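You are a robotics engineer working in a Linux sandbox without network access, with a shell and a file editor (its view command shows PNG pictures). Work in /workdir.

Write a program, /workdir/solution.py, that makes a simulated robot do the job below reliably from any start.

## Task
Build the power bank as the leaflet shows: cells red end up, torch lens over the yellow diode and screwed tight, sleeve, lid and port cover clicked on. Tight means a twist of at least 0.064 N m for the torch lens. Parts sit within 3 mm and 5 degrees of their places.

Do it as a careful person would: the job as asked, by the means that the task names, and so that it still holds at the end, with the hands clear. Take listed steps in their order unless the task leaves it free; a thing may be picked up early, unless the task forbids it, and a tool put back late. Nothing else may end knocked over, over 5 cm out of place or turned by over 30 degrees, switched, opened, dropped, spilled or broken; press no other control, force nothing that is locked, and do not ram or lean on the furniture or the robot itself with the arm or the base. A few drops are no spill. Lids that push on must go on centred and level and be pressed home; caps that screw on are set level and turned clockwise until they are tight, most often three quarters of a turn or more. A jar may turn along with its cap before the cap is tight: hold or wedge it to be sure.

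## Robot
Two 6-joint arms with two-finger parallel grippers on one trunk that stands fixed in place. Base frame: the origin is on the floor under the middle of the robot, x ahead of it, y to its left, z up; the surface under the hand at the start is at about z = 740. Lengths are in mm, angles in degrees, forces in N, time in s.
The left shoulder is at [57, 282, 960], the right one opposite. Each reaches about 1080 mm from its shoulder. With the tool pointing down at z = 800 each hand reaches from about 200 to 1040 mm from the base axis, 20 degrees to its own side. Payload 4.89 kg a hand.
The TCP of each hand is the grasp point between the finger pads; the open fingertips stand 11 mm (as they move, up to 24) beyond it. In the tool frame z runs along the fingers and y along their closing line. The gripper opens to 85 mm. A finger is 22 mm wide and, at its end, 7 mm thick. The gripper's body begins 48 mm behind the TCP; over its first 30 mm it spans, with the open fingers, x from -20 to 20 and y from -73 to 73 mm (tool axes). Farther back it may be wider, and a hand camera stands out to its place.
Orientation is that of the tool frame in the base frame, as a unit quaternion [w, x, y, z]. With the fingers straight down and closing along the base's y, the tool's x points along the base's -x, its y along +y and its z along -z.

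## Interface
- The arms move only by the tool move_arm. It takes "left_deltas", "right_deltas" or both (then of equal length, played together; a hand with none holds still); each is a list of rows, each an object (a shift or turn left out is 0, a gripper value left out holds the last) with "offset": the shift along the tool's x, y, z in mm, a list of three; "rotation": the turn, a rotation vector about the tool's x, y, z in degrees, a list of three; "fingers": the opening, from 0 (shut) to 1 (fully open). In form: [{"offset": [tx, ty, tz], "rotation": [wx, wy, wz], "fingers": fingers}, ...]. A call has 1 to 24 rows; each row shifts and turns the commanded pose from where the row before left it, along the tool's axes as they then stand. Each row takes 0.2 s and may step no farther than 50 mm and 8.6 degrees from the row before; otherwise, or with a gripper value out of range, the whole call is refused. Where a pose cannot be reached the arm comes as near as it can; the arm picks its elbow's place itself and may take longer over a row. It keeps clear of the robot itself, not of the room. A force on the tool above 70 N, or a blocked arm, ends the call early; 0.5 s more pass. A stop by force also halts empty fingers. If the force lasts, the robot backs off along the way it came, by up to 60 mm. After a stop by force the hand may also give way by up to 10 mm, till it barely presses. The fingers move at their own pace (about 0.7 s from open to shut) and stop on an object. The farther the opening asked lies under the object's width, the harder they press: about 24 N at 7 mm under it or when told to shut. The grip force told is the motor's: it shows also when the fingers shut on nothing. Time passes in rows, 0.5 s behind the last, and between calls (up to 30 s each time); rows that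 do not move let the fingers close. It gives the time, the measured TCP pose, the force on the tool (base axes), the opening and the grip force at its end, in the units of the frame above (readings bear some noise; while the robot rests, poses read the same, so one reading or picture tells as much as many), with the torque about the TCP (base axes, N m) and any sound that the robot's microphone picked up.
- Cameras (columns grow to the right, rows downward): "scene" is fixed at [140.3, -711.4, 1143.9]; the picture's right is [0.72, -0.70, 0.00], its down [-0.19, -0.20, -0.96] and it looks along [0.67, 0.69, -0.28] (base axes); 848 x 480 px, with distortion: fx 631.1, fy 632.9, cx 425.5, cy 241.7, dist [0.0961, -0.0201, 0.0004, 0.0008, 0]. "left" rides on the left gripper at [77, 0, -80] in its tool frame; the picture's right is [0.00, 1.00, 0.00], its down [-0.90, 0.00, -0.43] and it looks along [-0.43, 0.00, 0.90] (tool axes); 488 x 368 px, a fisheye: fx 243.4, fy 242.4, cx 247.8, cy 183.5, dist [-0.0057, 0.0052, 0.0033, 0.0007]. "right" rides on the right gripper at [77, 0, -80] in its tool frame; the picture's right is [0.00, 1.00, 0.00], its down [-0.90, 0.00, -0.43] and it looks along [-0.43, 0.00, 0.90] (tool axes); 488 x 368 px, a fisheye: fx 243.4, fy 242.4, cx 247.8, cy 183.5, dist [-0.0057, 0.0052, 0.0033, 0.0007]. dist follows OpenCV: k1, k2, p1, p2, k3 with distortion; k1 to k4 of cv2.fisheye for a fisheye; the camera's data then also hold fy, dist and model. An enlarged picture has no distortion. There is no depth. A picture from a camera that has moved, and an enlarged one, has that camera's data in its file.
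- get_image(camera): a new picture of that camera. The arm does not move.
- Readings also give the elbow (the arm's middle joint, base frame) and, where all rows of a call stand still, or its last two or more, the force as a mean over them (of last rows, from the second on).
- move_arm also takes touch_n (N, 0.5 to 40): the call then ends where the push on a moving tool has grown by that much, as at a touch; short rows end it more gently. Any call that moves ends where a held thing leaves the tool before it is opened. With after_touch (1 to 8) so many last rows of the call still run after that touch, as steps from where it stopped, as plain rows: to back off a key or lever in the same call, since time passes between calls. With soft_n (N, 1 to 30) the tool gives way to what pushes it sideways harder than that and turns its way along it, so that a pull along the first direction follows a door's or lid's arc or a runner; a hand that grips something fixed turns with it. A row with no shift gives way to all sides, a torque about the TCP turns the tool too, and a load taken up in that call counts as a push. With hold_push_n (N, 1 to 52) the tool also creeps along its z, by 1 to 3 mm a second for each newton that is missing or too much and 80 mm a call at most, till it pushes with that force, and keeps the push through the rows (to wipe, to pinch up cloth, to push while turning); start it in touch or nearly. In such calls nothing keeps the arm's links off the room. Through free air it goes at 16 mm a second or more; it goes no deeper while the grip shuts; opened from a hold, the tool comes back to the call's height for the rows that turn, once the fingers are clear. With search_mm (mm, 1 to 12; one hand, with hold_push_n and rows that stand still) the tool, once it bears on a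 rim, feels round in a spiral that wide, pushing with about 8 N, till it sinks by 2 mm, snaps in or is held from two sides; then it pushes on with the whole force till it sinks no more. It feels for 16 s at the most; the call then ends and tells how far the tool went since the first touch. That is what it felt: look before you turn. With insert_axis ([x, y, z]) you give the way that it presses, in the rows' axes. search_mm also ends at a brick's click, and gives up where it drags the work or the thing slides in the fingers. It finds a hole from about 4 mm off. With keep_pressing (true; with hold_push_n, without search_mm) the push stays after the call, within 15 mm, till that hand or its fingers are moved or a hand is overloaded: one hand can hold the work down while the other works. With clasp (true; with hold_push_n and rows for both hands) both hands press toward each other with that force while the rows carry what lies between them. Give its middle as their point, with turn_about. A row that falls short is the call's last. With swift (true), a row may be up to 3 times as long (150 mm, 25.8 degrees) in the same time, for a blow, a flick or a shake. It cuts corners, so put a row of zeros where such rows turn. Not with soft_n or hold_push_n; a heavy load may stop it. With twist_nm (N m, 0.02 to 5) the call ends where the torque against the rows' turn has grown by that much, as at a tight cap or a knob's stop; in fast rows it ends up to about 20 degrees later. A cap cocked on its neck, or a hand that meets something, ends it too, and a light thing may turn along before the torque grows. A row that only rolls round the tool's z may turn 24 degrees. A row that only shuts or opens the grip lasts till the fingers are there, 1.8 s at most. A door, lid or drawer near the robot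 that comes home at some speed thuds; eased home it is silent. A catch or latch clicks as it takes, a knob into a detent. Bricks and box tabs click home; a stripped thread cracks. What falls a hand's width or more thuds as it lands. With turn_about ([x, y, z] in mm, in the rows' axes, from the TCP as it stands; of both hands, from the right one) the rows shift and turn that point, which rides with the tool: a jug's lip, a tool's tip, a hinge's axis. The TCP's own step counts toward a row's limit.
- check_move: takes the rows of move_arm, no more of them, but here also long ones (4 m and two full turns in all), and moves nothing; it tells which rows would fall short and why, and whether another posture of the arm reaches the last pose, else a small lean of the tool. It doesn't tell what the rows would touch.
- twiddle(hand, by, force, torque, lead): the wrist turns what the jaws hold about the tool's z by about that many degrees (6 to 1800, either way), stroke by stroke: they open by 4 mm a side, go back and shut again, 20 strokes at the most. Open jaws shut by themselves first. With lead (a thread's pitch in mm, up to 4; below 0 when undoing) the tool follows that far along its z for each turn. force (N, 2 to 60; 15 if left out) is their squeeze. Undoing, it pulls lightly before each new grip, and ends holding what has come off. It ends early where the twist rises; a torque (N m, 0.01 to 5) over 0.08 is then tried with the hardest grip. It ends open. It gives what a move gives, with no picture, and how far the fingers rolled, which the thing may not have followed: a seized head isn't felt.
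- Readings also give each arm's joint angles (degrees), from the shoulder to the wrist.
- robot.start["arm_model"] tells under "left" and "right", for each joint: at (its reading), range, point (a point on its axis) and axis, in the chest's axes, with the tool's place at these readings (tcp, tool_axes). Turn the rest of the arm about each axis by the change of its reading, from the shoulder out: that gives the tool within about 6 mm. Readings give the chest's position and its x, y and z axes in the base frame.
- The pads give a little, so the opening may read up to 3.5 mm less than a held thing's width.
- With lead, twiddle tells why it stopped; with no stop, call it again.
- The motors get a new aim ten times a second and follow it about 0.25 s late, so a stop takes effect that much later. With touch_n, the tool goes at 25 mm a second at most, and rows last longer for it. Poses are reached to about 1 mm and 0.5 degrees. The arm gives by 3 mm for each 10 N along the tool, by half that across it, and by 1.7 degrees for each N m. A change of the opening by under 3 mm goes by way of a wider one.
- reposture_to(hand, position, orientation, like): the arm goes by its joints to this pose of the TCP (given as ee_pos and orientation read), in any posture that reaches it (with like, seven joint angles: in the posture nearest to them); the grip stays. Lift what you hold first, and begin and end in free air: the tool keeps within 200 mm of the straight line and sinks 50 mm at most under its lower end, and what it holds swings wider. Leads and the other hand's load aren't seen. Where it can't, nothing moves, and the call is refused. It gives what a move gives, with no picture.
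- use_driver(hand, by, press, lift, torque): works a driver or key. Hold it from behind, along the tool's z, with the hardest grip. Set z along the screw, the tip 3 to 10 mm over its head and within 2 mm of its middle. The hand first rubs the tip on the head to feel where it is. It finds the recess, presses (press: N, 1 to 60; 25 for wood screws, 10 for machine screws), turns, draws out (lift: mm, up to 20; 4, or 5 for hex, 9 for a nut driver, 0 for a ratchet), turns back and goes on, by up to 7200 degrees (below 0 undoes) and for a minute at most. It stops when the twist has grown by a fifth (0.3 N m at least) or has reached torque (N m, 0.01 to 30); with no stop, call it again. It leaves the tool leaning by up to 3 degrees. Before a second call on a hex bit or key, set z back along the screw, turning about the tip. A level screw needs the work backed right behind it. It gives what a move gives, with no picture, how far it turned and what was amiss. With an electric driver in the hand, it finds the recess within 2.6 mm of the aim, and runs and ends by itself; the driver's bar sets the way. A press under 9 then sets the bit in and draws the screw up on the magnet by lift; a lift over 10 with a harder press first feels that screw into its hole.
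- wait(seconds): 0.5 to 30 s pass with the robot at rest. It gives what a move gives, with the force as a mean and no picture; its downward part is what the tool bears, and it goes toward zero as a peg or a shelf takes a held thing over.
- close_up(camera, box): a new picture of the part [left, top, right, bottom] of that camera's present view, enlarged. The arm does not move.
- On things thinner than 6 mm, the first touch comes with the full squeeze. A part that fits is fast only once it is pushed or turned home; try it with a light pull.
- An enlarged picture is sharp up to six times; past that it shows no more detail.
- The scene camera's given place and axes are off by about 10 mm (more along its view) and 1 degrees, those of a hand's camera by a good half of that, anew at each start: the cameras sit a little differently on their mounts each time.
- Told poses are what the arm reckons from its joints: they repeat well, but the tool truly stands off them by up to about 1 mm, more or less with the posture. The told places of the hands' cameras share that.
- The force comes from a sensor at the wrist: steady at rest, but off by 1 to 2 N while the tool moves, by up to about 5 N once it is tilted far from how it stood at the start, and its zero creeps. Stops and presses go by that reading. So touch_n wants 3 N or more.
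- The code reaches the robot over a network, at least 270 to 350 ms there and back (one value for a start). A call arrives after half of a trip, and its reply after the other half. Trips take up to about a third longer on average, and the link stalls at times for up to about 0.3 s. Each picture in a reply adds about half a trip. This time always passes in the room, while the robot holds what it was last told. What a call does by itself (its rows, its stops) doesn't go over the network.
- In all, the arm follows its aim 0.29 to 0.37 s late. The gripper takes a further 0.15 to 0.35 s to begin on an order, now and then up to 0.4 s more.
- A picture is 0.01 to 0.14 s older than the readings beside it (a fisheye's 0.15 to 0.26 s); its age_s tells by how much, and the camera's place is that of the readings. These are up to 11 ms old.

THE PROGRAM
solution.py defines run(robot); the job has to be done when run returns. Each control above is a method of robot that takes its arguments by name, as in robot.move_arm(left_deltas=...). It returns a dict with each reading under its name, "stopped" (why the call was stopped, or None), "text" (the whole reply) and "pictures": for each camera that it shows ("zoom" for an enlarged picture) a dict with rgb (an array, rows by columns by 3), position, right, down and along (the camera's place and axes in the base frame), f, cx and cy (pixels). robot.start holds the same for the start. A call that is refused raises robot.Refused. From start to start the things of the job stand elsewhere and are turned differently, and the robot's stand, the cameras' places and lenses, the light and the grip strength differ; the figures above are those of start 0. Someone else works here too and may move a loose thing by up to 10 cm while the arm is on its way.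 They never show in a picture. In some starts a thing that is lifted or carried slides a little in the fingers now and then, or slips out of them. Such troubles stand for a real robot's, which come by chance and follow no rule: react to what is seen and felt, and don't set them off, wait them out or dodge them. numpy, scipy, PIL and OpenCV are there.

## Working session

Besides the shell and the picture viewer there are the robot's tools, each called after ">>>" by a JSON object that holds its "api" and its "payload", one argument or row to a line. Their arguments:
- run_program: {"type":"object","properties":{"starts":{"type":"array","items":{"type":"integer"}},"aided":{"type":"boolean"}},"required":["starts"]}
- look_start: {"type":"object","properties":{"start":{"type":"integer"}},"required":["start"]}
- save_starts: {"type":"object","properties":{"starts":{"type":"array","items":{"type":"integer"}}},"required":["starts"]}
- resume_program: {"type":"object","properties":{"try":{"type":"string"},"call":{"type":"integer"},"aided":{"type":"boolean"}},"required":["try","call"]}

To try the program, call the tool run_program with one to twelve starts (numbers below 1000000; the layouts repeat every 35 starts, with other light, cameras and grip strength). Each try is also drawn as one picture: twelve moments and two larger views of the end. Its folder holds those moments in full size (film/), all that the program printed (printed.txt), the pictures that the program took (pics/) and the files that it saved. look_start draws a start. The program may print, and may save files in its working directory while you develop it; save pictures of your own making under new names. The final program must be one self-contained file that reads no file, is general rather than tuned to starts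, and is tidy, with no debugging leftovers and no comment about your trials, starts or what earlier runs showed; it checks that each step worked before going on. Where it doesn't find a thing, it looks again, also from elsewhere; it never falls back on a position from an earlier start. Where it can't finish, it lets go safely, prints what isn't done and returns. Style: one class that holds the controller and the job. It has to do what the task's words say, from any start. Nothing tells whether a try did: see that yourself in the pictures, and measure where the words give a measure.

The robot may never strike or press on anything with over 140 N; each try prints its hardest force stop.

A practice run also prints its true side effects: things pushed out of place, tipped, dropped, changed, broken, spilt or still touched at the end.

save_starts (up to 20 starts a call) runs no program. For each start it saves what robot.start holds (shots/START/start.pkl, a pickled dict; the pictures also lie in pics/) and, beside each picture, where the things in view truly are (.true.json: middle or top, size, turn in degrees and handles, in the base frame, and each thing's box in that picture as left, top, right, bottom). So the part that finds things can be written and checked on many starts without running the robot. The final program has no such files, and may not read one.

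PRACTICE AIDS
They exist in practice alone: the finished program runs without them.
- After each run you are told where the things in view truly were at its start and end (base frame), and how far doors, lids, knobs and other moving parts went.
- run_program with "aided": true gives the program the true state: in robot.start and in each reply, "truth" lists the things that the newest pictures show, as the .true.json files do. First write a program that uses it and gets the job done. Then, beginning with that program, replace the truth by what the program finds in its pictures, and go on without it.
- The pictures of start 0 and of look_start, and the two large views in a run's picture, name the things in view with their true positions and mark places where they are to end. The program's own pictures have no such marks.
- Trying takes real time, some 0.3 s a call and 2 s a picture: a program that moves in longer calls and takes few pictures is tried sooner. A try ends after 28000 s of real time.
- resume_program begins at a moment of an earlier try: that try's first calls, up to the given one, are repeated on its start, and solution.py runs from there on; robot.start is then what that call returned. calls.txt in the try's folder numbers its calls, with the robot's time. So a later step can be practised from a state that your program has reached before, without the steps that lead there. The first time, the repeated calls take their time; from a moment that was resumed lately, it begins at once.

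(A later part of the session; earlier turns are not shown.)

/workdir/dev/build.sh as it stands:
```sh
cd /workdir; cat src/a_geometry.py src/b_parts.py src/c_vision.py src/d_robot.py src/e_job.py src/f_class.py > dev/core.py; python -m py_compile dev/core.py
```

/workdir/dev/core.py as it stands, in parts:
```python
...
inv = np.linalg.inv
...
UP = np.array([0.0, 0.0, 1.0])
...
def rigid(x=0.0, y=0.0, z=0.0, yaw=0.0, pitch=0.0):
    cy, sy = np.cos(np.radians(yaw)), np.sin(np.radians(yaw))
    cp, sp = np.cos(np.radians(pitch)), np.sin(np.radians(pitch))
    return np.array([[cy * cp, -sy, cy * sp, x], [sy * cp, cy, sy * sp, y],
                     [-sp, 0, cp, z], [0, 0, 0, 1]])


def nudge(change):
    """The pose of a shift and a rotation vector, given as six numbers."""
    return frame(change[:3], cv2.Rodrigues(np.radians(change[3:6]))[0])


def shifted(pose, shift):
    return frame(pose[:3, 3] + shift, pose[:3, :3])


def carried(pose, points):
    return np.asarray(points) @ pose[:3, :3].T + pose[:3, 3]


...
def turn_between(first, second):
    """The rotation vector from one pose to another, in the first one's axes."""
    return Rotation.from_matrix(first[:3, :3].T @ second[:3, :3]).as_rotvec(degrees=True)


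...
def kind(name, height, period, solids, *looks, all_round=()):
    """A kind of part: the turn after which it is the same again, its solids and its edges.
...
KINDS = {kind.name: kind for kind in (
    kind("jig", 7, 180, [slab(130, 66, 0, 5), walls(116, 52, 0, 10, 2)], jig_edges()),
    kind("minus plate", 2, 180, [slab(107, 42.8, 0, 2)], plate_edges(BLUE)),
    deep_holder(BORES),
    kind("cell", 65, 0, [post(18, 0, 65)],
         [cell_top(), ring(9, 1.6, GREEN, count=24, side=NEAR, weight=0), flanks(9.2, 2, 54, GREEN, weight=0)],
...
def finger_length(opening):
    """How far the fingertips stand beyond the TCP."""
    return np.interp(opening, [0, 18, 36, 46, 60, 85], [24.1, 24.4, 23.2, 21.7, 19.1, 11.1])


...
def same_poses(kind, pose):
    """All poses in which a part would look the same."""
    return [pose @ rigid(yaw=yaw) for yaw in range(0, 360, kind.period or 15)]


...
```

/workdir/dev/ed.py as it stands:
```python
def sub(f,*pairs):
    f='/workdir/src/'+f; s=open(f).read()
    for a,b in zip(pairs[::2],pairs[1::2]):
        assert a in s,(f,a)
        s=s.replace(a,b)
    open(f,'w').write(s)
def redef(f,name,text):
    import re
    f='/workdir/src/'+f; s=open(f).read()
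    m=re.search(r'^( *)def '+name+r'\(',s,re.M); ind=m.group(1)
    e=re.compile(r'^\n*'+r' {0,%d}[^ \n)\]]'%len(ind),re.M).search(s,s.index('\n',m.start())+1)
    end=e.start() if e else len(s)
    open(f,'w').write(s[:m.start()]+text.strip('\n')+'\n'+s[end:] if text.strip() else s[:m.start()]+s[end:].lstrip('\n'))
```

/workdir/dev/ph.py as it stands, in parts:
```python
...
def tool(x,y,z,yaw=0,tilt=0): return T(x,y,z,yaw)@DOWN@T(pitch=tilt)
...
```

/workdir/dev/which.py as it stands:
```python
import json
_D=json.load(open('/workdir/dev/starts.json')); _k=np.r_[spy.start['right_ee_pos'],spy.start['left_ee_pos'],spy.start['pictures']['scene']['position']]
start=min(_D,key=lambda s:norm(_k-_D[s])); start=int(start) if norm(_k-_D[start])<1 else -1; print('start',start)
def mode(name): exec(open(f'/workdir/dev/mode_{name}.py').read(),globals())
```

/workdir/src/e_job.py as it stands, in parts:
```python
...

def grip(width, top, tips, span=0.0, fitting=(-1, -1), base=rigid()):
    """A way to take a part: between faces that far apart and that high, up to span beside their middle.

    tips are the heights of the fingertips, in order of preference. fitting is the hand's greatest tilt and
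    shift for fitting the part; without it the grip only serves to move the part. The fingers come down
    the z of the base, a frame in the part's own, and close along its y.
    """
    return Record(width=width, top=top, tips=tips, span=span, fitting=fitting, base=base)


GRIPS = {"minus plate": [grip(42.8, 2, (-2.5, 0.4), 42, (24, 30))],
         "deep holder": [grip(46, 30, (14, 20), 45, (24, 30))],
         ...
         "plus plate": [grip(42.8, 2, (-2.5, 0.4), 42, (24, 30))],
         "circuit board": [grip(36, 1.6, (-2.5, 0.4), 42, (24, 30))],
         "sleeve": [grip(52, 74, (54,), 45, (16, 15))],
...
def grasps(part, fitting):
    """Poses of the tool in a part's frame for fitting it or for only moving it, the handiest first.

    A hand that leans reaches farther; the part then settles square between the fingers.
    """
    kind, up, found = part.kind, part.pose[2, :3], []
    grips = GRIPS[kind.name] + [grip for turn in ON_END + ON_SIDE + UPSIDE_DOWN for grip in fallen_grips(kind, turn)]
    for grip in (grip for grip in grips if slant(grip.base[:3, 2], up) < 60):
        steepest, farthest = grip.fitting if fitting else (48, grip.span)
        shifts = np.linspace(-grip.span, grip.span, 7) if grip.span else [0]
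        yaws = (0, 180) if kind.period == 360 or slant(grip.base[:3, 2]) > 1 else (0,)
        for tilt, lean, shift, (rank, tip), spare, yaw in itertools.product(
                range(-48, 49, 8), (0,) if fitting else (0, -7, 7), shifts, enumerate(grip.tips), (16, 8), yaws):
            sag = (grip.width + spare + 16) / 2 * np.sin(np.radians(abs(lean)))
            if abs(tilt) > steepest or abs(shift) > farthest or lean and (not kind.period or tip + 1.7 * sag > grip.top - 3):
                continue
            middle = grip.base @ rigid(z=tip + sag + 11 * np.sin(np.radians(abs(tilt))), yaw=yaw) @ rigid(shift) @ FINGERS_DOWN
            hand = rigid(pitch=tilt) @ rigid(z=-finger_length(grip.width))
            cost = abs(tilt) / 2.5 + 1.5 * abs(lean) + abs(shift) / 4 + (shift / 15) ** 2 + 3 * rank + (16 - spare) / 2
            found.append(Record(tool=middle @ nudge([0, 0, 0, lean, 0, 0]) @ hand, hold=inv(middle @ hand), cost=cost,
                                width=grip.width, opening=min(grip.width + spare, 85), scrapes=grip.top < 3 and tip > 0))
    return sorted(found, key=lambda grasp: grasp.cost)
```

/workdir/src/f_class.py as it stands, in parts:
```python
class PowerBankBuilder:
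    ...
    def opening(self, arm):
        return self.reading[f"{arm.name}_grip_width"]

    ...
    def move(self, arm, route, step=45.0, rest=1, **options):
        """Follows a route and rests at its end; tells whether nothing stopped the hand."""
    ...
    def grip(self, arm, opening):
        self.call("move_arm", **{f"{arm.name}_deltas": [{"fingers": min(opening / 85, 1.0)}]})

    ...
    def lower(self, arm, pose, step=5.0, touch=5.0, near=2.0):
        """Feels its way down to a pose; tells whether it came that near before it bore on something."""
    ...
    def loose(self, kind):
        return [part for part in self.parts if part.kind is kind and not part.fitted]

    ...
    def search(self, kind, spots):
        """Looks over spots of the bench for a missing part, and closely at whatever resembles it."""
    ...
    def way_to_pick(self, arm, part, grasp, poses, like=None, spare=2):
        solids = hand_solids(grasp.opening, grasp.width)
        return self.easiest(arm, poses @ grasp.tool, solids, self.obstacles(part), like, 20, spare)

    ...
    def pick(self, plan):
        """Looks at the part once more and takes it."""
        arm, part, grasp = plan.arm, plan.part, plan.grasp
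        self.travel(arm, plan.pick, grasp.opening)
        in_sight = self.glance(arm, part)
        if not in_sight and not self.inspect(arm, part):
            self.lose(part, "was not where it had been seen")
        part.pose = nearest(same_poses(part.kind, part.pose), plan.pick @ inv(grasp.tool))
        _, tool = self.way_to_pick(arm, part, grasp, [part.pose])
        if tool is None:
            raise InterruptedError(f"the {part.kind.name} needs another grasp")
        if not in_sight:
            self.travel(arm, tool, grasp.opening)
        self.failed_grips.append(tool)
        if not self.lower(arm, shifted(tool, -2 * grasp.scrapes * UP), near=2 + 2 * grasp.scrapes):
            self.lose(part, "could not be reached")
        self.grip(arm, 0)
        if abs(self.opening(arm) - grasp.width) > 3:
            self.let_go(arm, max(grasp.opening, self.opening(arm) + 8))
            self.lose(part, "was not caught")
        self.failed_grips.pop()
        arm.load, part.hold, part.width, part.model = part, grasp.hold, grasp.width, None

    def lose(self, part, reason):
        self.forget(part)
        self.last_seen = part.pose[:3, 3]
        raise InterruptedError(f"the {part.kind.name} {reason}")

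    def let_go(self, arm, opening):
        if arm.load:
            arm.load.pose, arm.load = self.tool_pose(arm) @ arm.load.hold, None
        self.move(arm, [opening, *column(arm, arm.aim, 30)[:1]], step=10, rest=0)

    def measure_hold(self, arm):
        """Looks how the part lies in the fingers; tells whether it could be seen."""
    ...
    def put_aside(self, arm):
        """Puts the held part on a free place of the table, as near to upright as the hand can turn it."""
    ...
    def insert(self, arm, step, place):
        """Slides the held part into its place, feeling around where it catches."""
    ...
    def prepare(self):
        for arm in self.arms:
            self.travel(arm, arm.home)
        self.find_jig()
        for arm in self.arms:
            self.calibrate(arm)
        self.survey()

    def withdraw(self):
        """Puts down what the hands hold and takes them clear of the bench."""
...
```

View /workdir/tmp/a.png

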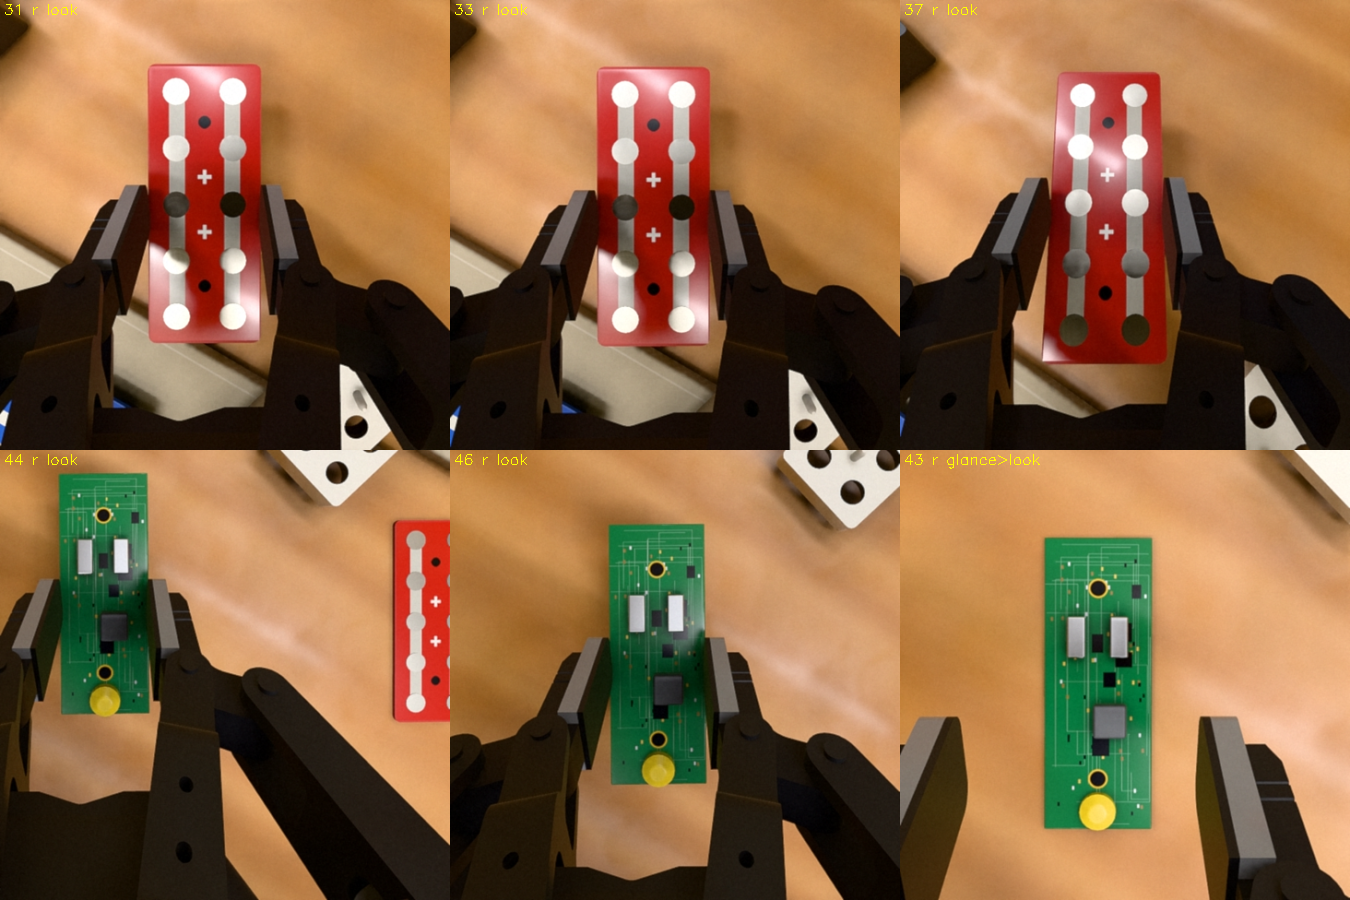

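```bash
cd /workdir; cat > tmp/e1.py <<'EOF'
import sys; sys.path.insert(0,'/workdir/dev')
from ed import *
sub('f_class.py','''        if not self.lower(arm, shifted(tool, -2 * grasp.scrapes * UP), near=2 + 2 * grasp.scrapes):
            self.lose(part, "could not be reached")
''','''        if not self.lower(arm, shifted(tool, 2 * grasp.scrapes * UP)):
            self.lose(part, "could not be reached")
        if grasp.scrapes:
            self.lower(arm, shifted(tool, -6 * UP), 1, 3, near=10)
''')
EOF
python tmp/e1.py; sh dev/build.sh
cat > dev/mode_flat.py <<'EOF'
b.prepare()
_g=core.grasps
for name in NAMES_:
    part=b.loose(KINDS[name])[0]
    plan=b.plan(part,same_poses(part.kind,b.stack@rigid(z=73)),True); b.pick(plan); arm=plan.arm
    if PLACE:
        b.places_aside=lambda k:[np.array([b.bench@rigid(*PLACE[name],yaw=y) for y in range(0,360,30)])]
    b.put_aside(arm); W=plan.grasp.width
    if ARM is not None: arm=b.arms[ARM]
    for tilt,shift,spare in VARIANTS:
        gs=[g for g in _g(part,False) if g.scrapes and abs(g.tool[2,1])<.01 and abs(g.opening-W-spare)<.1
            and abs(np.degrees(np.arcsin(-g.tool[2,0]))-tilt)<1 and abs(abs(carried(g.tool,finger_length(W)*UP)[0])-shift)<1]
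        best=min(((*b.way_to_pick(arm,part,g,same_poses(part.kind,part.pose)),i) for i,g in enumerate(gs)),key=lambda e:e[0])
        if best[1] is None: print(name,tilt,shift,spare,'no way'); continue
        b.say('#### VARIANT',tilt,shift,spare)
        try: b.pick(Record(arm=arm,part=part,grasp=gs[best[2]],pick=best[1]))
        except InterruptedError as e: print(name,tilt,shift,spare,e); b.parts.append(part); b.failed_grips=[]; continue
        keep=arm.aim; w=b.opening(arm); h=part.hold
        try:
            b.move(arm,[shifted(keep,60*UP),shifted(keep,(-60,0,60)),shifted(keep,(0,0,60))],step=45,rest=2); seen=b.measure_hold(arm)
            print(name,tilt,shift,spare,'caught',w,b.opening(arm),seen,(inv(h)@part.hold)[:3,3],turn_between(h,part.hold))
            b.move(arm,[shifted(keep,2*UP)],step=15,rest=2); b.let_go(arm,W+16)
        except InterruptedError as e:
            print(name,tilt,shift,spare,'LOST',e); b.search(part.kind,[(*carried(inv(b.bench),b.last_seen)[:2],0)]); part=b.parts[-1]
b.withdraw()
EOF
cat > dev/mode.py <<'EOF'
exec(open('/workdir/dev/which.py').read())
NAMES_=['plus plate','circuit board']; PLACE=None; ARM=None
VARIANTS=[(t,0,8) for t in (8,-8,16,-16,24,-24,32,-32)]+[(24,28,8),(-24,28,8),(16,14,16),(24,0,16),(-24,0,16),(-16,42,8)]
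if start==17: NAMES_=['circuit board','minus plate']; ARM=1; PLACE={'circuit board':(-240,160,-8),'minus plate':(-300,20,-8)}
if start==9: NAMES_=['minus plate','circuit board']; PLACE={'minus plate':(-20,-130,0),'circuit board':(-100,0,0)}
mode('flat')
EOF
```

```text
(no output)
```

>>> {"api": "run_program", "payload": {
  "starts": [13,17,9],
  "aided": true
}}

```text
start 13: the program ran to its end; ended at 536 s after 198 calls; force stops 0; side effects: none; picture: runs/036_start13/film.png
truly, at the start (base frame, mm): minus plate middle [760.0, -200.0, 757.0], turned -90.0 degrees; deep cell holder middle [660.0, -331.0, 760.0], turned 167.0 degrees; battery cell middle [745.0, 255.0, 780.0], turned -90.0 degrees; battery cell middle [745.0, 213.0, 780.0], turned -43.0 degrees; battery cell middle [745.0, 171.0, 780.0], turned 4.0 degrees; battery cell middle [745.0, 129.0, 780.0], turned 51.0 degrees; battery cell middle [745.0, 87.0, 780.0], turned 98.0 degrees; battery cell middle [805.0, 255.0, 780.0], turned 145.0 degrees; battery cell middle [805.0, 213.0, 780.0], turned -168.0 degrees; battery cell middle [805.0, 171.0, 780.0], turned -121.0 degrees; battery cell middle [805.0, 129.0, 780.0], turned -74.0 degrees; battery cell middle [805.0, 87.0, 780.0], turned -27.0 degrees; shallow cell holder middle [710.0, -85.0, 758.0], turned 164.0 degrees; plus plate middle [842.0, -340.0, 757.0], turned -90.0 degrees; circuit board middle [925.0, -200.0, 760.0], turned -90.0 degrees; case sleeve middle [915.0, 240.0, 785.0], turned -90.0 degrees
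truly, at the end (base frame, mm): minus plate middle [760.0, -200.0, 757.0], turned -90.0 degrees; deep cell holder middle [660.0, -331.0, 760.0], turned 167.0 degrees; battery cell middle [745.0, 255.0, 780.0], turned -90.0 degrees; battery cell middle [745.0, 213.0, 780.0], turned -43.0 degrees; battery cell middle [745.0, 171.0, 780.0], turned 4.0 degrees; battery cell middle [745.0, 129.0, 780.0], turned 51.0 degrees; battery cell middle [745.0, 87.0, 780.0], turned 98.0 degrees; battery cell middle [805.0, 255.0, 780.0], turned 145.0 degrees; battery cell middle [805.0, 213.0, 780.0], turned -168.0 degrees; battery cell middle [805.0, 171.0, 780.0], turned -121.0 degrees; battery cell middle [805.0, 129.0, 780.0], turned -74.0 degrees; battery cell middle [805.0, 87.0, 780.0], turned -27.0 degrees; shallow cell holder middle [710.0, -85.0, 758.0], turned 164.0 degrees; plus plate middle [628.0, -176.0, 741.0], turned -150.0 degrees; circuit board middle [565.0, -45.0, 744.0], turned -150.0 degrees; case sleeve middle [915.0, 240.0, 785.0], turned -90.0 degrees
start 13
plus plate 8 0 8 caught 42.9 42.9 True [0.36 0.22 0.88] [0.14 0.33 0.11]
plus plate -8 0 8 caught 42.9 42.9 True [-0.11 -0.15  1.03] [0.08 0.32 0.18]
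plus plate 16 0 8 caught 42.9 42.9 True [ 1.07 -0.25  1.4 ] [0.03 0.14 0.03]
plus plate -16 0 8 caught 42.9 42.9 True [-0.39  0.21  1.39] [0.08 0.19 0.22]
plus plate 24 0 8 caught 42.9 42.9 True [ 1.59 -0.14  0.82] [-0.14  0.34  0.04]
plus plate -24 0 8 caught 42.9 42.9 True [-0.11 -0.21  1.39] [ 0.01  0.35 -0.07]
plus plate 32 0 8 caught 42.9 42.9 True [ 1.31 -0.11  1.04] [ 0.07  0.14 -0.03]
plus plate -32 0 8 caught 42.9 42.9 True [-1.47 -0.18  1.42] [-0.09  0.04 -0.38]
plus plate 24 28 8 caught 42.9 42.9 True [ 1.57 -0.24  0.79] [ 0.06  0.56 -0.22]
plus plate -24 28 8 caught 42.9 42.9 True [0.1  0.18 1.07] [-0.07 -0.72  0.31]
plus plate 16 14 16 caught 42.9 42.9 True [1.29 0.26 1.06] [-0.    0.32 -0.15]
plus plate 24 0 16 caught 42.9 42.9 True [ 0.08 -0.3   1.09] [ 0.03  0.3  -0.17]
plus plate -24 0 16 caught 42.9 42.9 True [-1.51 -0.11  1.87] [-0.03  0.2  -0.25]
plus plate -16 42 8 caught 42.9 42.9 True [-0.51  0.08  0.96] [0.03 0.17 0.16]
circuit board 8 0 8 the circuit board needs another grasp
circuit board -8 0 8 no way
circuit board 16 0 8 no way
circuit board -16 0 8 no way
circuit board 24 0 8 no way
circuit board -24 0 8 no way
circuit board 32 0 8 no way
circuit board -32 0 8 no way
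circuit board 24 28 8 no way
circuit board -24 28 8 no way
circuit board 16 14 16 no way
circuit board 24 0 16 no way
circuit board -24 0 16 no way
circuit board -16 42 8 no way
calls 198 pics 54 real s 506 cpu 45

start 17: the program ran to its end; ended at 555 s after 201 calls; force stops 0; side effects: none; picture: runs/036_start17/film.png
truly, at the start (base frame, mm): minus plate middle [760.0, -200.0, 757.0], turned -90.0 degrees; deep cell holder middle [825.0, -195.0, 763.0], turned -86.0 degrees; battery cell middle [755.0, 297.0, 780.0], turned -66.0 degrees; battery cell middle [745.0, 213.0, 780.0], turned -43.0 degrees; battery cell middle [745.0, 171.0, 780.0], turned 4.0 degrees; battery cell middle [745.0, 129.0, 780.0], turned 51.0 degrees; battery cell middle [745.0, 87.0, 780.0], turned 98.0 degrees; battery cell middle [805.0, 255.0, 780.0], turned 145.0 degrees; battery cell middle [805.0, 213.0, 780.0], turned -168.0 degrees; battery cell middle [805.0, 171.0, 780.0], turned -121.0 degrees; battery cell middle [805.0, 129.0, 780.0], turned -74.0 degrees; battery cell middle [805.0, 87.0, 780.0], turned -27.0 degrees; shallow cell holder middle [694.0, -59.0, 756.0], turned 34.0 degrees; plus plate middle [842.0, -340.0, 757.0], turned -90.0 degrees; circuit board middle [925.0, -200.0, 760.0], turned -90.0 degrees; case sleeve middle [915.0, 240.0, 785.0], turned -90.0 degrees
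truly, at the end (base frame, mm): minus plate middle [561.0, -24.0, 741.0], turned -150.0 degrees; deep cell holder middle [825.0, -195.0, 763.0], turned -85.0 degrees; battery cell middle [755.0, 297.0, 780.0], turned -66.0 degrees; battery cell middle [745.0, 213.0, 780.0], turned -43.0 degrees; battery cell middle [745.0, 171.0, 780.0], turned 4.0 degrees; battery cell middle [745.0, 129.0, 780.0], turned 51.0 degrees; battery cell middle [745.0, 87.0, 780.0], turned 98.0 degrees; battery cell middle [805.0, 255.0, 780.0], turned 145.0 degrees; battery cell middle [805.0, 213.0, 780.0], turned -168.0 degrees; battery cell middle [805.0, 171.0, 780.0], turned -121.0 degrees; battery cell middle [805.0, 129.0, 780.0], turned -74.0 degrees; battery cell middle [805.0, 87.0, 780.0], turned -27.0 degrees; shallow cell holder middle [694.0, -59.0, 756.0], turned 34.0 degrees; plus plate middle [842.0, -340.0, 757.0], turned -90.0 degrees; circuit board middle [624.0, 115.0, 744.0], turned -120.0 degrees; case sleeve middle [915.0, 240.0, 785.0], turned -90.0 degrees
start 17
circuit board 8 0 8 the circuit board needs another grasp
circuit board -8 0 8 no way
circuit board 16 0 8 no way
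circuit board -16 0 8 no way
circuit board 24 0 8 no way
circuit board -24 0 8 no way
circuit board 32 0 8 no way
circuit board -32 0 8 no way
circuit board 24 28 8 no way
circuit board -24 28 8 no way
circuit board 16 14 16 no way
circuit board 24 0 16 no way
circuit board -24 0 16 no way
circuit board -16 42 8 no way
minus plate 8 0 8 caught 42.9 42.9 True [0.25 0.1  0.65] [0.05 0.18 0.15]
minus plate -8 0 8 caught 42.9 42.9 True [-0.43 -0.03  0.62] [0.1  0.33 0.11]
minus plate 16 0 8 caught 42.9 42.9 True [ 0.83 -0.26  0.24] [-0.03  0.04  0.11]
minus plate -16 0 8 caught 42.9 42.9 True [-1.15  0.11  1.05] [-0.02  0.17  0.09]
minus plate 24 0 8 caught 42.9 42.9 True [0.89 0.05 0.68] [0.2  0.18 0.09]
minus plate -24 0 8 caught 42.9 42.9 True [ 0.06 -0.2   0.91] [-0.02  0.29  0.25]
minus plate 32 0 8 caught 42.9 42.9 True [ 0.82 -0.06  0.58] [ 0.16 -0.37  0.32]
minus plate -32 0 8 caught 42.9 42.9 True [-1.05  0.16  1.1 ] [-0.03  0.   -0.05]
minus plate 24 28 8 caught 42.9 42.9 True [ 1.77 -0.09  0.41] [ 0.02 -0.1  -0.13]
minus plate -24 28 8 caught 42.9 42.9 True [ 0.13 -0.11  0.84] [-0.   -0.16  0.23]
minus plate 16 14 16 caught 42.9 42.9 True [ 0.61 -0.09  0.65] [ 0.1   0.2  -0.29]
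minus plate 24 0 16 caught 42.9 42.9 True [ 0.28 -0.13  0.5 ] [0.22 0.05 0.38]
minus plate -24 0 16 caught 42.9 42.9 True [-0.09  0.1   1.14] [-0.    0.24 -0.16]
minus plate -16 42 8 caught 42.9 42.9 True [-0.21 -0.09  0.64] [ 0.03  0.08 -0.08]
calls 201 pics 54 real s 515 cpu 44

start 9: the program ran to its end; ended at 511 s after 196 calls; force stops 0; side effects: pb circuit is still touched; picture: runs/036_start9/film.png
truly, at the start (base frame, mm): minus plate middle [760.0, -200.0, 757.0], turned -90.0 degrees; deep cell holder middle [760.0, -340.0, 763.0], turned -90.0 degrees; battery cell middle [745.0, 255.0, 780.0], turned -90.0 degrees; battery cell middle [745.0, 213.0, 780.0], turned -43.0 degrees; battery cell middle [745.0, 171.0, 780.0], turned 4.0 degrees; battery cell middle [745.0, 129.0, 780.0], turned 51.0 degrees; battery cell middle [745.0, 87.0, 780.0], turned 98.0 degrees; battery cell middle [805.0, 255.0, 780.0], turned 145.0 degrees; battery cell middle [805.0, 213.0, 780.0], turned -168.0 degrees; battery cell middle [805.0, 171.0, 780.0], turned -121.0 degrees; battery cell middle [805.0, 129.0, 780.0], turned -74.0 degrees; battery cell middle [805.0, 87.0, 780.0], turned -27.0 degrees; shallow cell holder middle [707.0, -73.0, 758.0], turned 27.0 degrees; plus plate middle [842.0, -340.0, 757.0], turned -90.0 degrees; circuit board middle [925.0, -200.0, 760.0], turned -90.0 degrees; case sleeve middle [915.0, 240.0, 785.0], turned -90.0 degrees
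truly, at the end (base frame, mm): minus plate middle [848.0, -179.0, 749.0], turned -153.0 degrees; deep cell holder middle [760.0, -340.0, 763.0], turned -90.0 degrees; battery cell middle [745.0, 255.0, 780.0], turned -90.0 degrees; battery cell middle [745.0, 213.0, 780.0], turned -43.0 degrees; battery cell middle [745.0, 171.0, 780.0], turned 4.0 degrees; battery cell middle [745.0, 129.0, 780.0], turned 51.0 degrees; battery cell middle [745.0, 87.0, 780.0], turned 98.0 degrees; battery cell middle [805.0, 255.0, 780.0], turned 145.0 degrees; battery cell middle [805.0, 213.0, 780.0], turned -168.0 degrees; battery cell middle [805.0, 171.0, 780.0], turned -121.0 degrees; battery cell middle [805.0, 129.0, 780.0], turned -74.0 degrees; battery cell middle [805.0, 87.0, 780.0], turned -27.0 degrees; shallow cell holder middle [707.0, -73.0, 758.0], turned 27.0 degrees; plus plate middle [842.0, -340.0, 757.0], turned -90.0 degrees; circuit board middle [925.0, -200.0, 760.0], turned -90.0 degrees; case sleeve middle [915.0, 240.0, 785.0], turned -90.0 degrees
start 9
minus plate 8 0 8 caught 42.7 42.7 True [ 0.18 -0.52  0.55] [-0.09 -0.27 -0.74]
minus plate -8 0 8 caught 42.7 42.7 True [-1.41 -0.22  0.85] [-0.09  0.22  0.  ]
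minus plate 16 0 8 caught 42.7 42.7 True [-0.19 -0.06  0.79] [ 0.02 -0.07 -0.43]
minus plate -16 0 8 caught 42.7 42.7 True [-1.05 -0.32  1.17] [-0.16  0.26 -0.16]
minus plate 24 0 8 caught 42.7 42.7 True [-0.42 -0.05  0.92] [-0.02  0.02  0.07]
minus plate -24 0 8 caught 42.7 42.7 True [-0.37 -0.    1.09] [ 0.17  0.16 -0.38]
minus plate 32 0 8 caught 42.7 42.7 True [ 0.52 -0.42  0.93] [-0.05 -0.19 -0.28]
minus plate -32 0 8 caught 42.7 42.7 True [-0.47 -0.14  1.24] [ 0.13  0.57 -0.2 ]
minus plate 24 28 8 caught 42.7 42.7 True [ 0.29 -0.57  0.27] [ 0.12 -0.05  0.07]
minus plate -24 28 8 caught 42.7 42.7 True [-0.79 -0.25  1.37] [ 0.03 -0.34 -0.1 ]
minus plate 16 14 16 caught 42.7 42.7 True [-0.02 -0.31  0.66] [-0.17 -0.06 -0.33]
minus plate 24 0 16 caught 42.7 42.7 True [-0.61  0.06  0.55] [-0.04 -0.09 -0.02]
minus plate -24 0 16 caught 42.7 42.7 True [-0.18  0.24  0.99] [ 0.17  0.51 -0.01]
minus plate -16 42 8 caught 42.7 42.7 True [-0.37 -0.79  0.44] [-0.03 -0.05 -0.55]
Traceback (most recent call last):
  File "/workdir/dev/wrap.py", line 107, in main
    mode=open('/workdir/dev/mode.py').read(); env=dict(globals(),b=b,spy=spy); exec(mode,env)
                                                                               ~~~~^^^^^^^^^^
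  File "<string>", line 6, in <module>
  File "<string>", line 4, in mode
  File "<string>", line 8, in <module>
  File "/workdir/dev/core.py", line 1221, in put_aside
    raise RuntimeError(f"there is no room to put the {part.kind.name} down")
RuntimeError: there is no room to put the circuit board down
calls 196 pics 53 real s 526 cpu 42
```

```bash
cd /workdir; cat > tmp/e1.py <<'EOF'
import sys; sys.path.insert(0,'/workdir/dev')
from ed import *
sub('f_class.py','''shifted(tool, 2 * grasp.scrapes * UP)):''','''tool):''','''shifted(tool, -6 * UP), 1, 3, near=10)''','''shifted(tool, -5 * UP), 1, 3, near=10)''')
sub('e_job.py','''def grip(width, top, tips, span=0.0, fitting=(-1, -1), base=rigid()):''','''def grip(width, top, tips, span=0.0, fitting=(-1, -1), base=rigid(), scrapes=False):''',
'''    the z of the base, a frame in the part's own, and close along its y.
    """
    return Record(width=width, top=top, tips=tips, span=span, fitting=fitting, base=base)
''','''    the z of the base, a frame in the part's own, and close along its y. In a grip that scrapes,
    the corners of the tilted fingers feel for the ground and close along it.
    """
    return Record(width=width, top=top, tips=tips, span=span, fitting=fitting, base=base, scrapes=scrapes)


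def thin_grips(width, top):
    return [grip(width, top, (-2.5,), 42, (24, 30)), grip(width, top, (-0.6,), 42, (24, 30), scrapes=True)]
''','''[grip(42.8, 2, (-2.5, 0.4), 42, (24, 30))]''','''thin_grips(42.8, 2)''','''[grip(36, 1.6, (-2.5, 0.4), 42, (24, 30))]''','''thin_grips(36, 1.6)''',
'''            if abs(tilt) > steepest or abs(shift) > farthest or lean and (not kind.period or tip + 1.7 * sag > grip.top - 3):
''','''            if (abs(tilt) > steepest or abs(shift) > farthest or grip.scrapes and abs(tilt) < 16
                    or lean and (not kind.period or tip + 1.7 * sag > grip.top - 3)):
''','''            found.append(Record(tool=middle @ nudge([0, 0, 0, lean, 0, 0]) @ hand, hold=inv(middle @ hand), cost=cost,
                                width=grip.width, opening=min(grip.width + spare, 85), scrapes=grip.top < 3 and tip > 0))
''','''            tool = shifted(middle @ nudge([0, 0, 0, lean, 0, 0]) @ hand, 3 * grip.scrapes * UP)
            found.append(Record(tool=tool, hold=inv(middle @ hand), cost=cost + 12 * grip.scrapes, scrapes=grip.scrapes,
                                width=grip.width, opening=min(grip.width + spare, 85)))
''')
EOF
python tmp/e1.py; sh dev/build.sh; python dev/tv.py 33/0 5 320 24-38 40-44
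```

```text
(no output)
```

View /workdir/tmp/a.png

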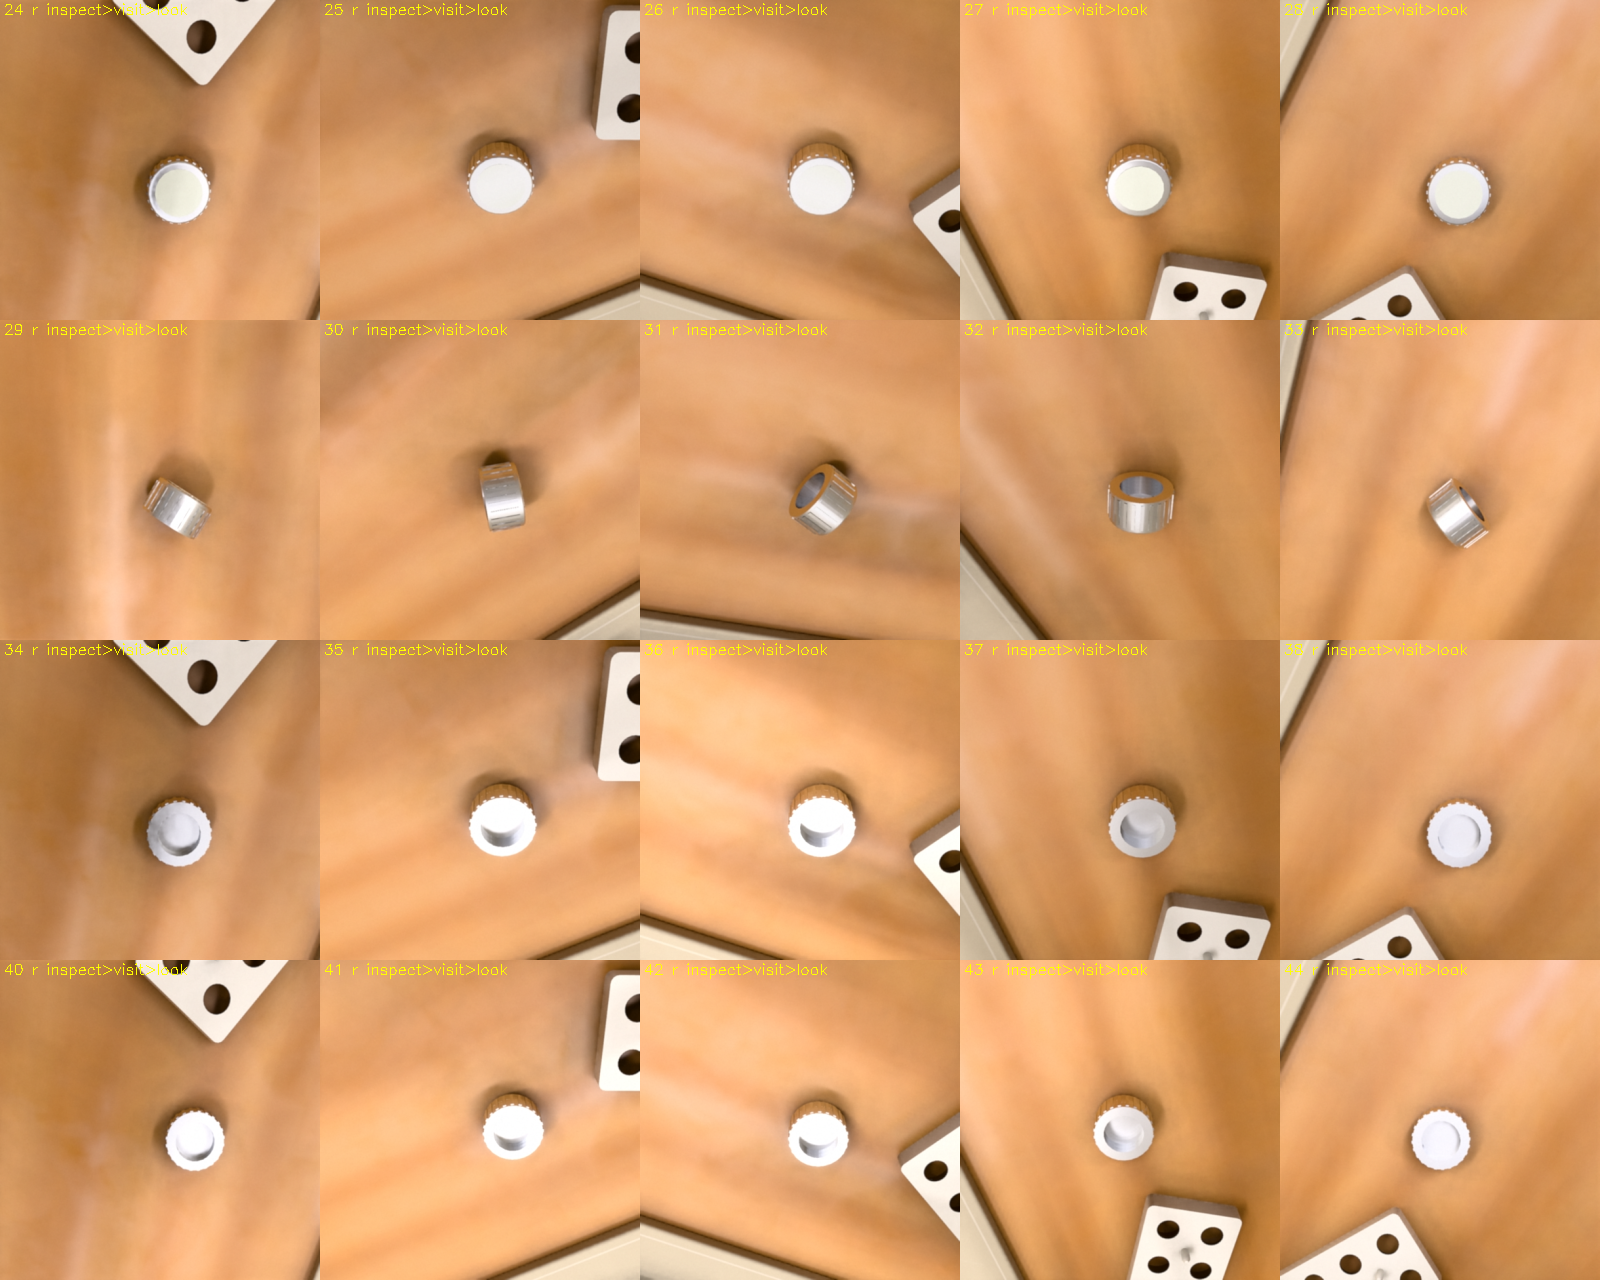

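```bash
cd /workdir; cat dev/sv.py; grep -E "####|EXPECT|INSPECT" runs/033_start0/log.txt | cut -c1-230
```

```text
"""offline survey + planner on logged runs: python dev/sv.py 28/22 ..."""
from tv import *
import re
def builder(run):
    d=rundir(run)
    if not os.path.exists(d+'/states'):
        m=re.findall(r'bench \[(.*?)\] yaw (\S+)',open(d+'/log.txt').read())[-1]; b=PowerBankBuilder.__new__(PowerBankBuilder); b.bench=rigid(*map(float,m[0].split()),float(m[1]))
        b.stack=b.bench@rigid(yaw=-90); b.jig=Record(kind=KINDS['jig'],pose=b.stack,fitted=True); b.parts=[b.jig]; b.failed_grips=[]; b.fixtures=posed(b.bench,np.vstack([STANDS,FURNITURE])); return b
    first=min(glob.glob(d+'/states/*.pkl'),key=lambda f:int(os.path.basename(f)[:-4]))
    b=PowerBankBuilder.__new__(PowerBankBuilder); vars(b).update(pickle.load(open(first,'rb')))
    b.jig.kind=KINDS['jig']; b.parts=[b.jig]; b.failed_grips=[]; b.fixtures=posed(b.bench,np.vstack([STANDS,FURNITURE])); return b
def truth_of(S):
    T={}
    for z in S:
        t=z['truth'] or []
        for x in (t if isinstance(t,list) else t.get('things',[])): T[(x['name'],tuple(x['centre']))]=x
    return list(T.values())
NAMES={'cell':'battery cell','deep holder':'deep cell','shallow holder':'shallow cell','sleeve':'case sleeve','lid':'top lid','jig':'bottom s'}
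def dry(b):
    for step in STEPS:
        kind=KINDS[step.name]; loose=sorted([p for p in b.parts if p.kind is kind and not p.fitted],key=lambda p:norm(p.pose[:3,3]-b.stack[:3,3]))
        if not loose: print('  none',step.name); continue
        t=time.time(); p=next(filter(None,(b.plan(q,same_poses(kind,b.stack@step.offset),True) for q in loose)),None); part=p.part if p else loose[0]
        if not p:
            p=next(filter(None,(b.plan(q,pl,False) for pl in b.places_aside(kind) for q in loose)),None)
            print('  relay',step.name,part.pose[:3,3],f'{time.time()-t:.1f}s',p and f"{p.arm.name} cost {p.cost:.1f} grasp {p.grasp.tool[:3,3]} z {p.grasp.tool[:3,2]} open {p.grasp.opening}")
            if p:
                part=p.part; part.pose=p.place@inv(p.grasp.tool)
                if not b.plan(part,same_poses(kind,b.stack@step.offset),True): print('  STILL NONE')
        elif p.cost>36: print('  costly',step.name,f"{p.arm.name} cost {p.cost:.1f} grasp {p.grasp.tool[:3,3]} z {p.grasp.tool[:3,2]} open {p.grasp.opening}")
        part.pose=b.stack@step.offset; part.fitted=True
if __name__=='__main__':
  for run in sys.argv[1:]:
    b=builder(run); S=[z for z in load(run) if 'survey' in z['who']][:8]; V=[view_of(z) for z in S]; T=truth_of(S)
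    for v,(x,y) in zip(V,[s[:2] for s in SURVEYS[0]]): v.middle=b.bench@rigid(x,y)
    t=time.time(); b.add_sightings(V); print('==',run,f'{time.time()-t:.0f}s','missing',[n for n in GRIPS if b.missing(n)])
    for p in b.parts[1:]:
        c=carried(p.pose,p.kind.height/2*UP); m=[x for x in T if NAMES.get(p.kind.name,p.kind.name) in x['name']]
        e=min([norm((c-x['centre'])[:2]) for x in m],default=None)
        if e is None or e>2: print('  ',p.kind.name,desc(p.pose),'err',e)
    dry(b)
    #### FLIP torch lens
    EXPECT [ 629.5  -175.56  740.  ] yaw 29.9 tilt 0.0 [ 629.5  -175.56  747.5 ]
    INSPECT torch lens pics 24 from [ 629.5  -175.56  747.5 ] -> True [ 629.94 -175.14  740.44] yaw -3.7 tilt 1.8 sc 1.00 vis 1.00 top [ 629.77 -175.29  740.  ] yaw -3.7 tilt 0.0  4s
    EXPECT [ 625.57 -312.05  752.5 ] yaw 76.9 tilt 90.0 [ 629.33 -305.56  752.5 ]
    INSPECT torch lens pics 29 from [ 629.33 -305.56  752.5 ] -> False [ 634.08 -295.15  744.48] yaw -14.6 tilt 46.0 sc 0.57 vis 1.00 top False  5s
    EXPECT [ 629.5  -175.56  754.  ] yaw -90.1 tilt 180.0 [ 629.5  -175.56  746.5 ]
    INSPECT torch lens pics 34 from [ 629.5  -175.56  746.5 ] -> True [ 631.66 -171.35  743.42] yaw -155.5 tilt 25.4 sc 0.70 vis 1.00 all [ 631.66 -171.35  743.42] yaw -155.5 tilt 25.4  4s
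    #### RECOVER torch lens
    INSPECT torch lens pics 40 from [ 622.34 -178.13  770.04] -> True [ 633.04 -175.14  742.55] yaw 113.9 tilt 18.5 sc 0.71 vis 1.00 all [ 633.04 -175.14  742.55] yaw 113.9 tilt 18.5  4s
    INSPECT torch lens pics 46 from [ 630.66 -175.13  749.66] -> True [ 631.89 -171.37  743.29] yaw -81.3 tilt 23.7 sc 0.70 vis 1.00 all [ 631.89 -171.37  743.29] yaw -81.3 tilt 23.7  5s
    INSPECT torch lens pics 52 from [ 630.3  -173.93  750.16] -> False [ 633.81 -174.63  742.97] yaw 158.7 tilt 22.9 sc 0.68 vis 1.00 all False  6s
    INSPECT torch lens pics 58 from [ 620.63 -179.61  768.87] -> True [ 632.04 -171.17  743.45] yaw -88.8 tilt 26.0 sc 0.71 vis 1.00 all [ 632.04 -171.17  743.45] yaw -88.8 tilt 26.0  4s
    INSPECT torch lens pics 64 from [ 630.29 -173.95  750.19] -> False [ 633.93 -174.49  743.1 ] yaw 158.6 tilt 24.5 sc 0.68 vis 1.00 all False  4s
    INSPECT torch lens pics 70 from [ 620.45 -179.82  769.32] -> True [ 632.49 -171.91  743.5 ] yaw -85.8 tilt 23.5 sc 0.68 vis 1.00 all [ 632.49 -171.91  743.5 ] yaw -85.8 tilt 23.5  7s
    INSPECT torch lens pics 76 from [ 629.33 -305.56  747.5 ] -> True [ 630.06 -308.55  743.29] yaw -165.2 tilt 22.7 sc 0.69 vis 1.00 all [ 630.06 -308.55  743.29] yaw -165.2 tilt 22.7  6s
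    #### FLIP port cover
    EXPECT [ 629.5  -175.56  740.  ] yaw 29.9 tilt 0.0 [ 629.5  -175.56  742.  ]
    INSPECT port cover pics 82 from [ 629.5  -175.56  742.  ] -> True [ 630.24 -175.23  740.08] yaw 29.9 tilt 1.1 sc 0.99 vis 1.00 top [ 630.28 -175.23  740.  ] yaw 29.9 tilt 0.0  8s
    EXPECT [564.67 -43.47 757.  ] yaw 89.9 tilt 90.0 [564.67 -45.47 757.  ]
    INSPECT port cover pics 87 from [564.67 -45.47 757.  ] -> True [566.7  -67.16 747.95] yaw 95.1 tilt 1.6 sc 1.00 vis 1.00 top [566.7  -67.16 747.95] yaw 95.1 tilt 1.6  7s
    #### FLIP lid
    EXPECT [630.   214.44 740.  ] yaw -60.1 tilt 0.0 [630.   214.44 747.  ]
    INSPECT lid pics 93 from [630.   214.44 747.  ] -> True [630.28 214.43 740.25] yaw -60.0 tilt 0.1 sc 0.98 vis 1.00 top [630.29 214.44 740.  ] yaw -60.0 tilt 0.0  13s
    EXPECT [568.33  78.46 798.  ] yaw -74.9 tilt 90.0 [564.83  84.53 798.  ]
    INSPECT lid pics 98 from [564.83  84.53 798.  ] -> False [592.97 101.41 795.19] yaw 23.3 tilt 93.1 sc 0.30 vis 0.61 all False  13s
    EXPECT [565.   214.53 760.  ] yaw 119.9 tilt 180.0 [565.   214.53 753.  ]
    INSPECT lid pics 103 from [565.   214.53 753.  ] -> True [566.71 212.3  759.57] yaw -59.8 tilt 174.5 sc 0.98 vis 0.50 all [566.71 212.3  759.57] yaw -59.8 tilt 174.5  11s
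    #### RECOVER lid
    INSPECT lid pics 109 from [681.73 200.46 805.38] -> False [708.99 210.47 782.19] yaw 92.6 tilt 71.4 sc 0.52 vis 0.72 all False  13s
    INSPECT lid pics 114 from [685.94 221.11 800.84] -> False [700.3  199.52 789.69] yaw 80.4 tilt 60.6 sc 0.38 vis 0.95 all False  12s
    INSPECT lid pics 120 from [699.75 200.35 790.19] -> False [725.33 170.44 804.56] yaw -90.2 tilt 97.8 sc 0.47 vis 0.80 all False  12s
    INSPECT lid pics 125 from [564.86 214.26 754.11] -> True [567.54 212.82 758.31] yaw -59.8 tilt 174.1 sc 0.99 vis 0.51 all [567.54 212.82 758.31] yaw -59.8 tilt 174.1  12s
    INSPECT lid pics 132 from [629.83  84.44 798.  ] -> False [635.66  88.15 802.23] yaw 139.0 tilt 89.3 sc 0.49 vis 0.83 all False  13s
    INSPECT lid pics 138 from [691.64 150.5  829.79] -> False [723.06 137.09 841.76] yaw -90.5 tilt 135.8 sc 0.38 vis 0.48 all False  13s
    INSPECT lid pics 143 from [664.01 141.81 772.92] -> False [685.34 149.05 788.58] yaw 90.0 tilt 74.0 sc 0.41 vis 0.78 all False  11s
    INSPECT lid pics 149 from [703.53 123.61 786.19] -> False [718.73 100.53 827.59] yaw -22.4 tilt 82.5 sc 0.51 vis 0.57 all False  11s
    INSPECT lid pics 154 from [707.01 176.86 782.16] -> False [698.7  165.16 766.93] yaw -90.1 tilt 148.5 sc 0.44 vis 0.65 all False  11s
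    INSPECT lid pics 160 from [671.62 -75.73 770.08] -> False [672.35 -33.1  782.96] yaw 75.6 tilt 62.4 sc 0.27 vis 0.90 all False  12s
    INSPECT lid pics 165 from [696.07   4.55 772.38] -> False [681.96  28.83 764.49] yaw 90.0 tilt 65.1 sc 0.40 vis 0.98 all False  11s
    #### FLIP plus plate
    EXPECT [564.83  84.53 740.  ] yaw -0.1 tilt 0.0 [564.83  84.53 741.  ]
    INSPECT plus plate pics 171 from [564.83  84.53 741.  ] -> True [564.57  83.16 740.18] yaw -0.2 tilt 0.1 sc 0.99 vis 1.00 top [564.57  83.16 740.  ] yaw -0.2 tilt 0.0 | mid [564.6  83.2 741. ] true [565.0, 84.0, 741.0] 0.0 0 4
```

```bash
cd /workdir; python dev/tv.py 33/0 5 320 87-91 98-102 132-136 103-107
```

```text
(no output)
```

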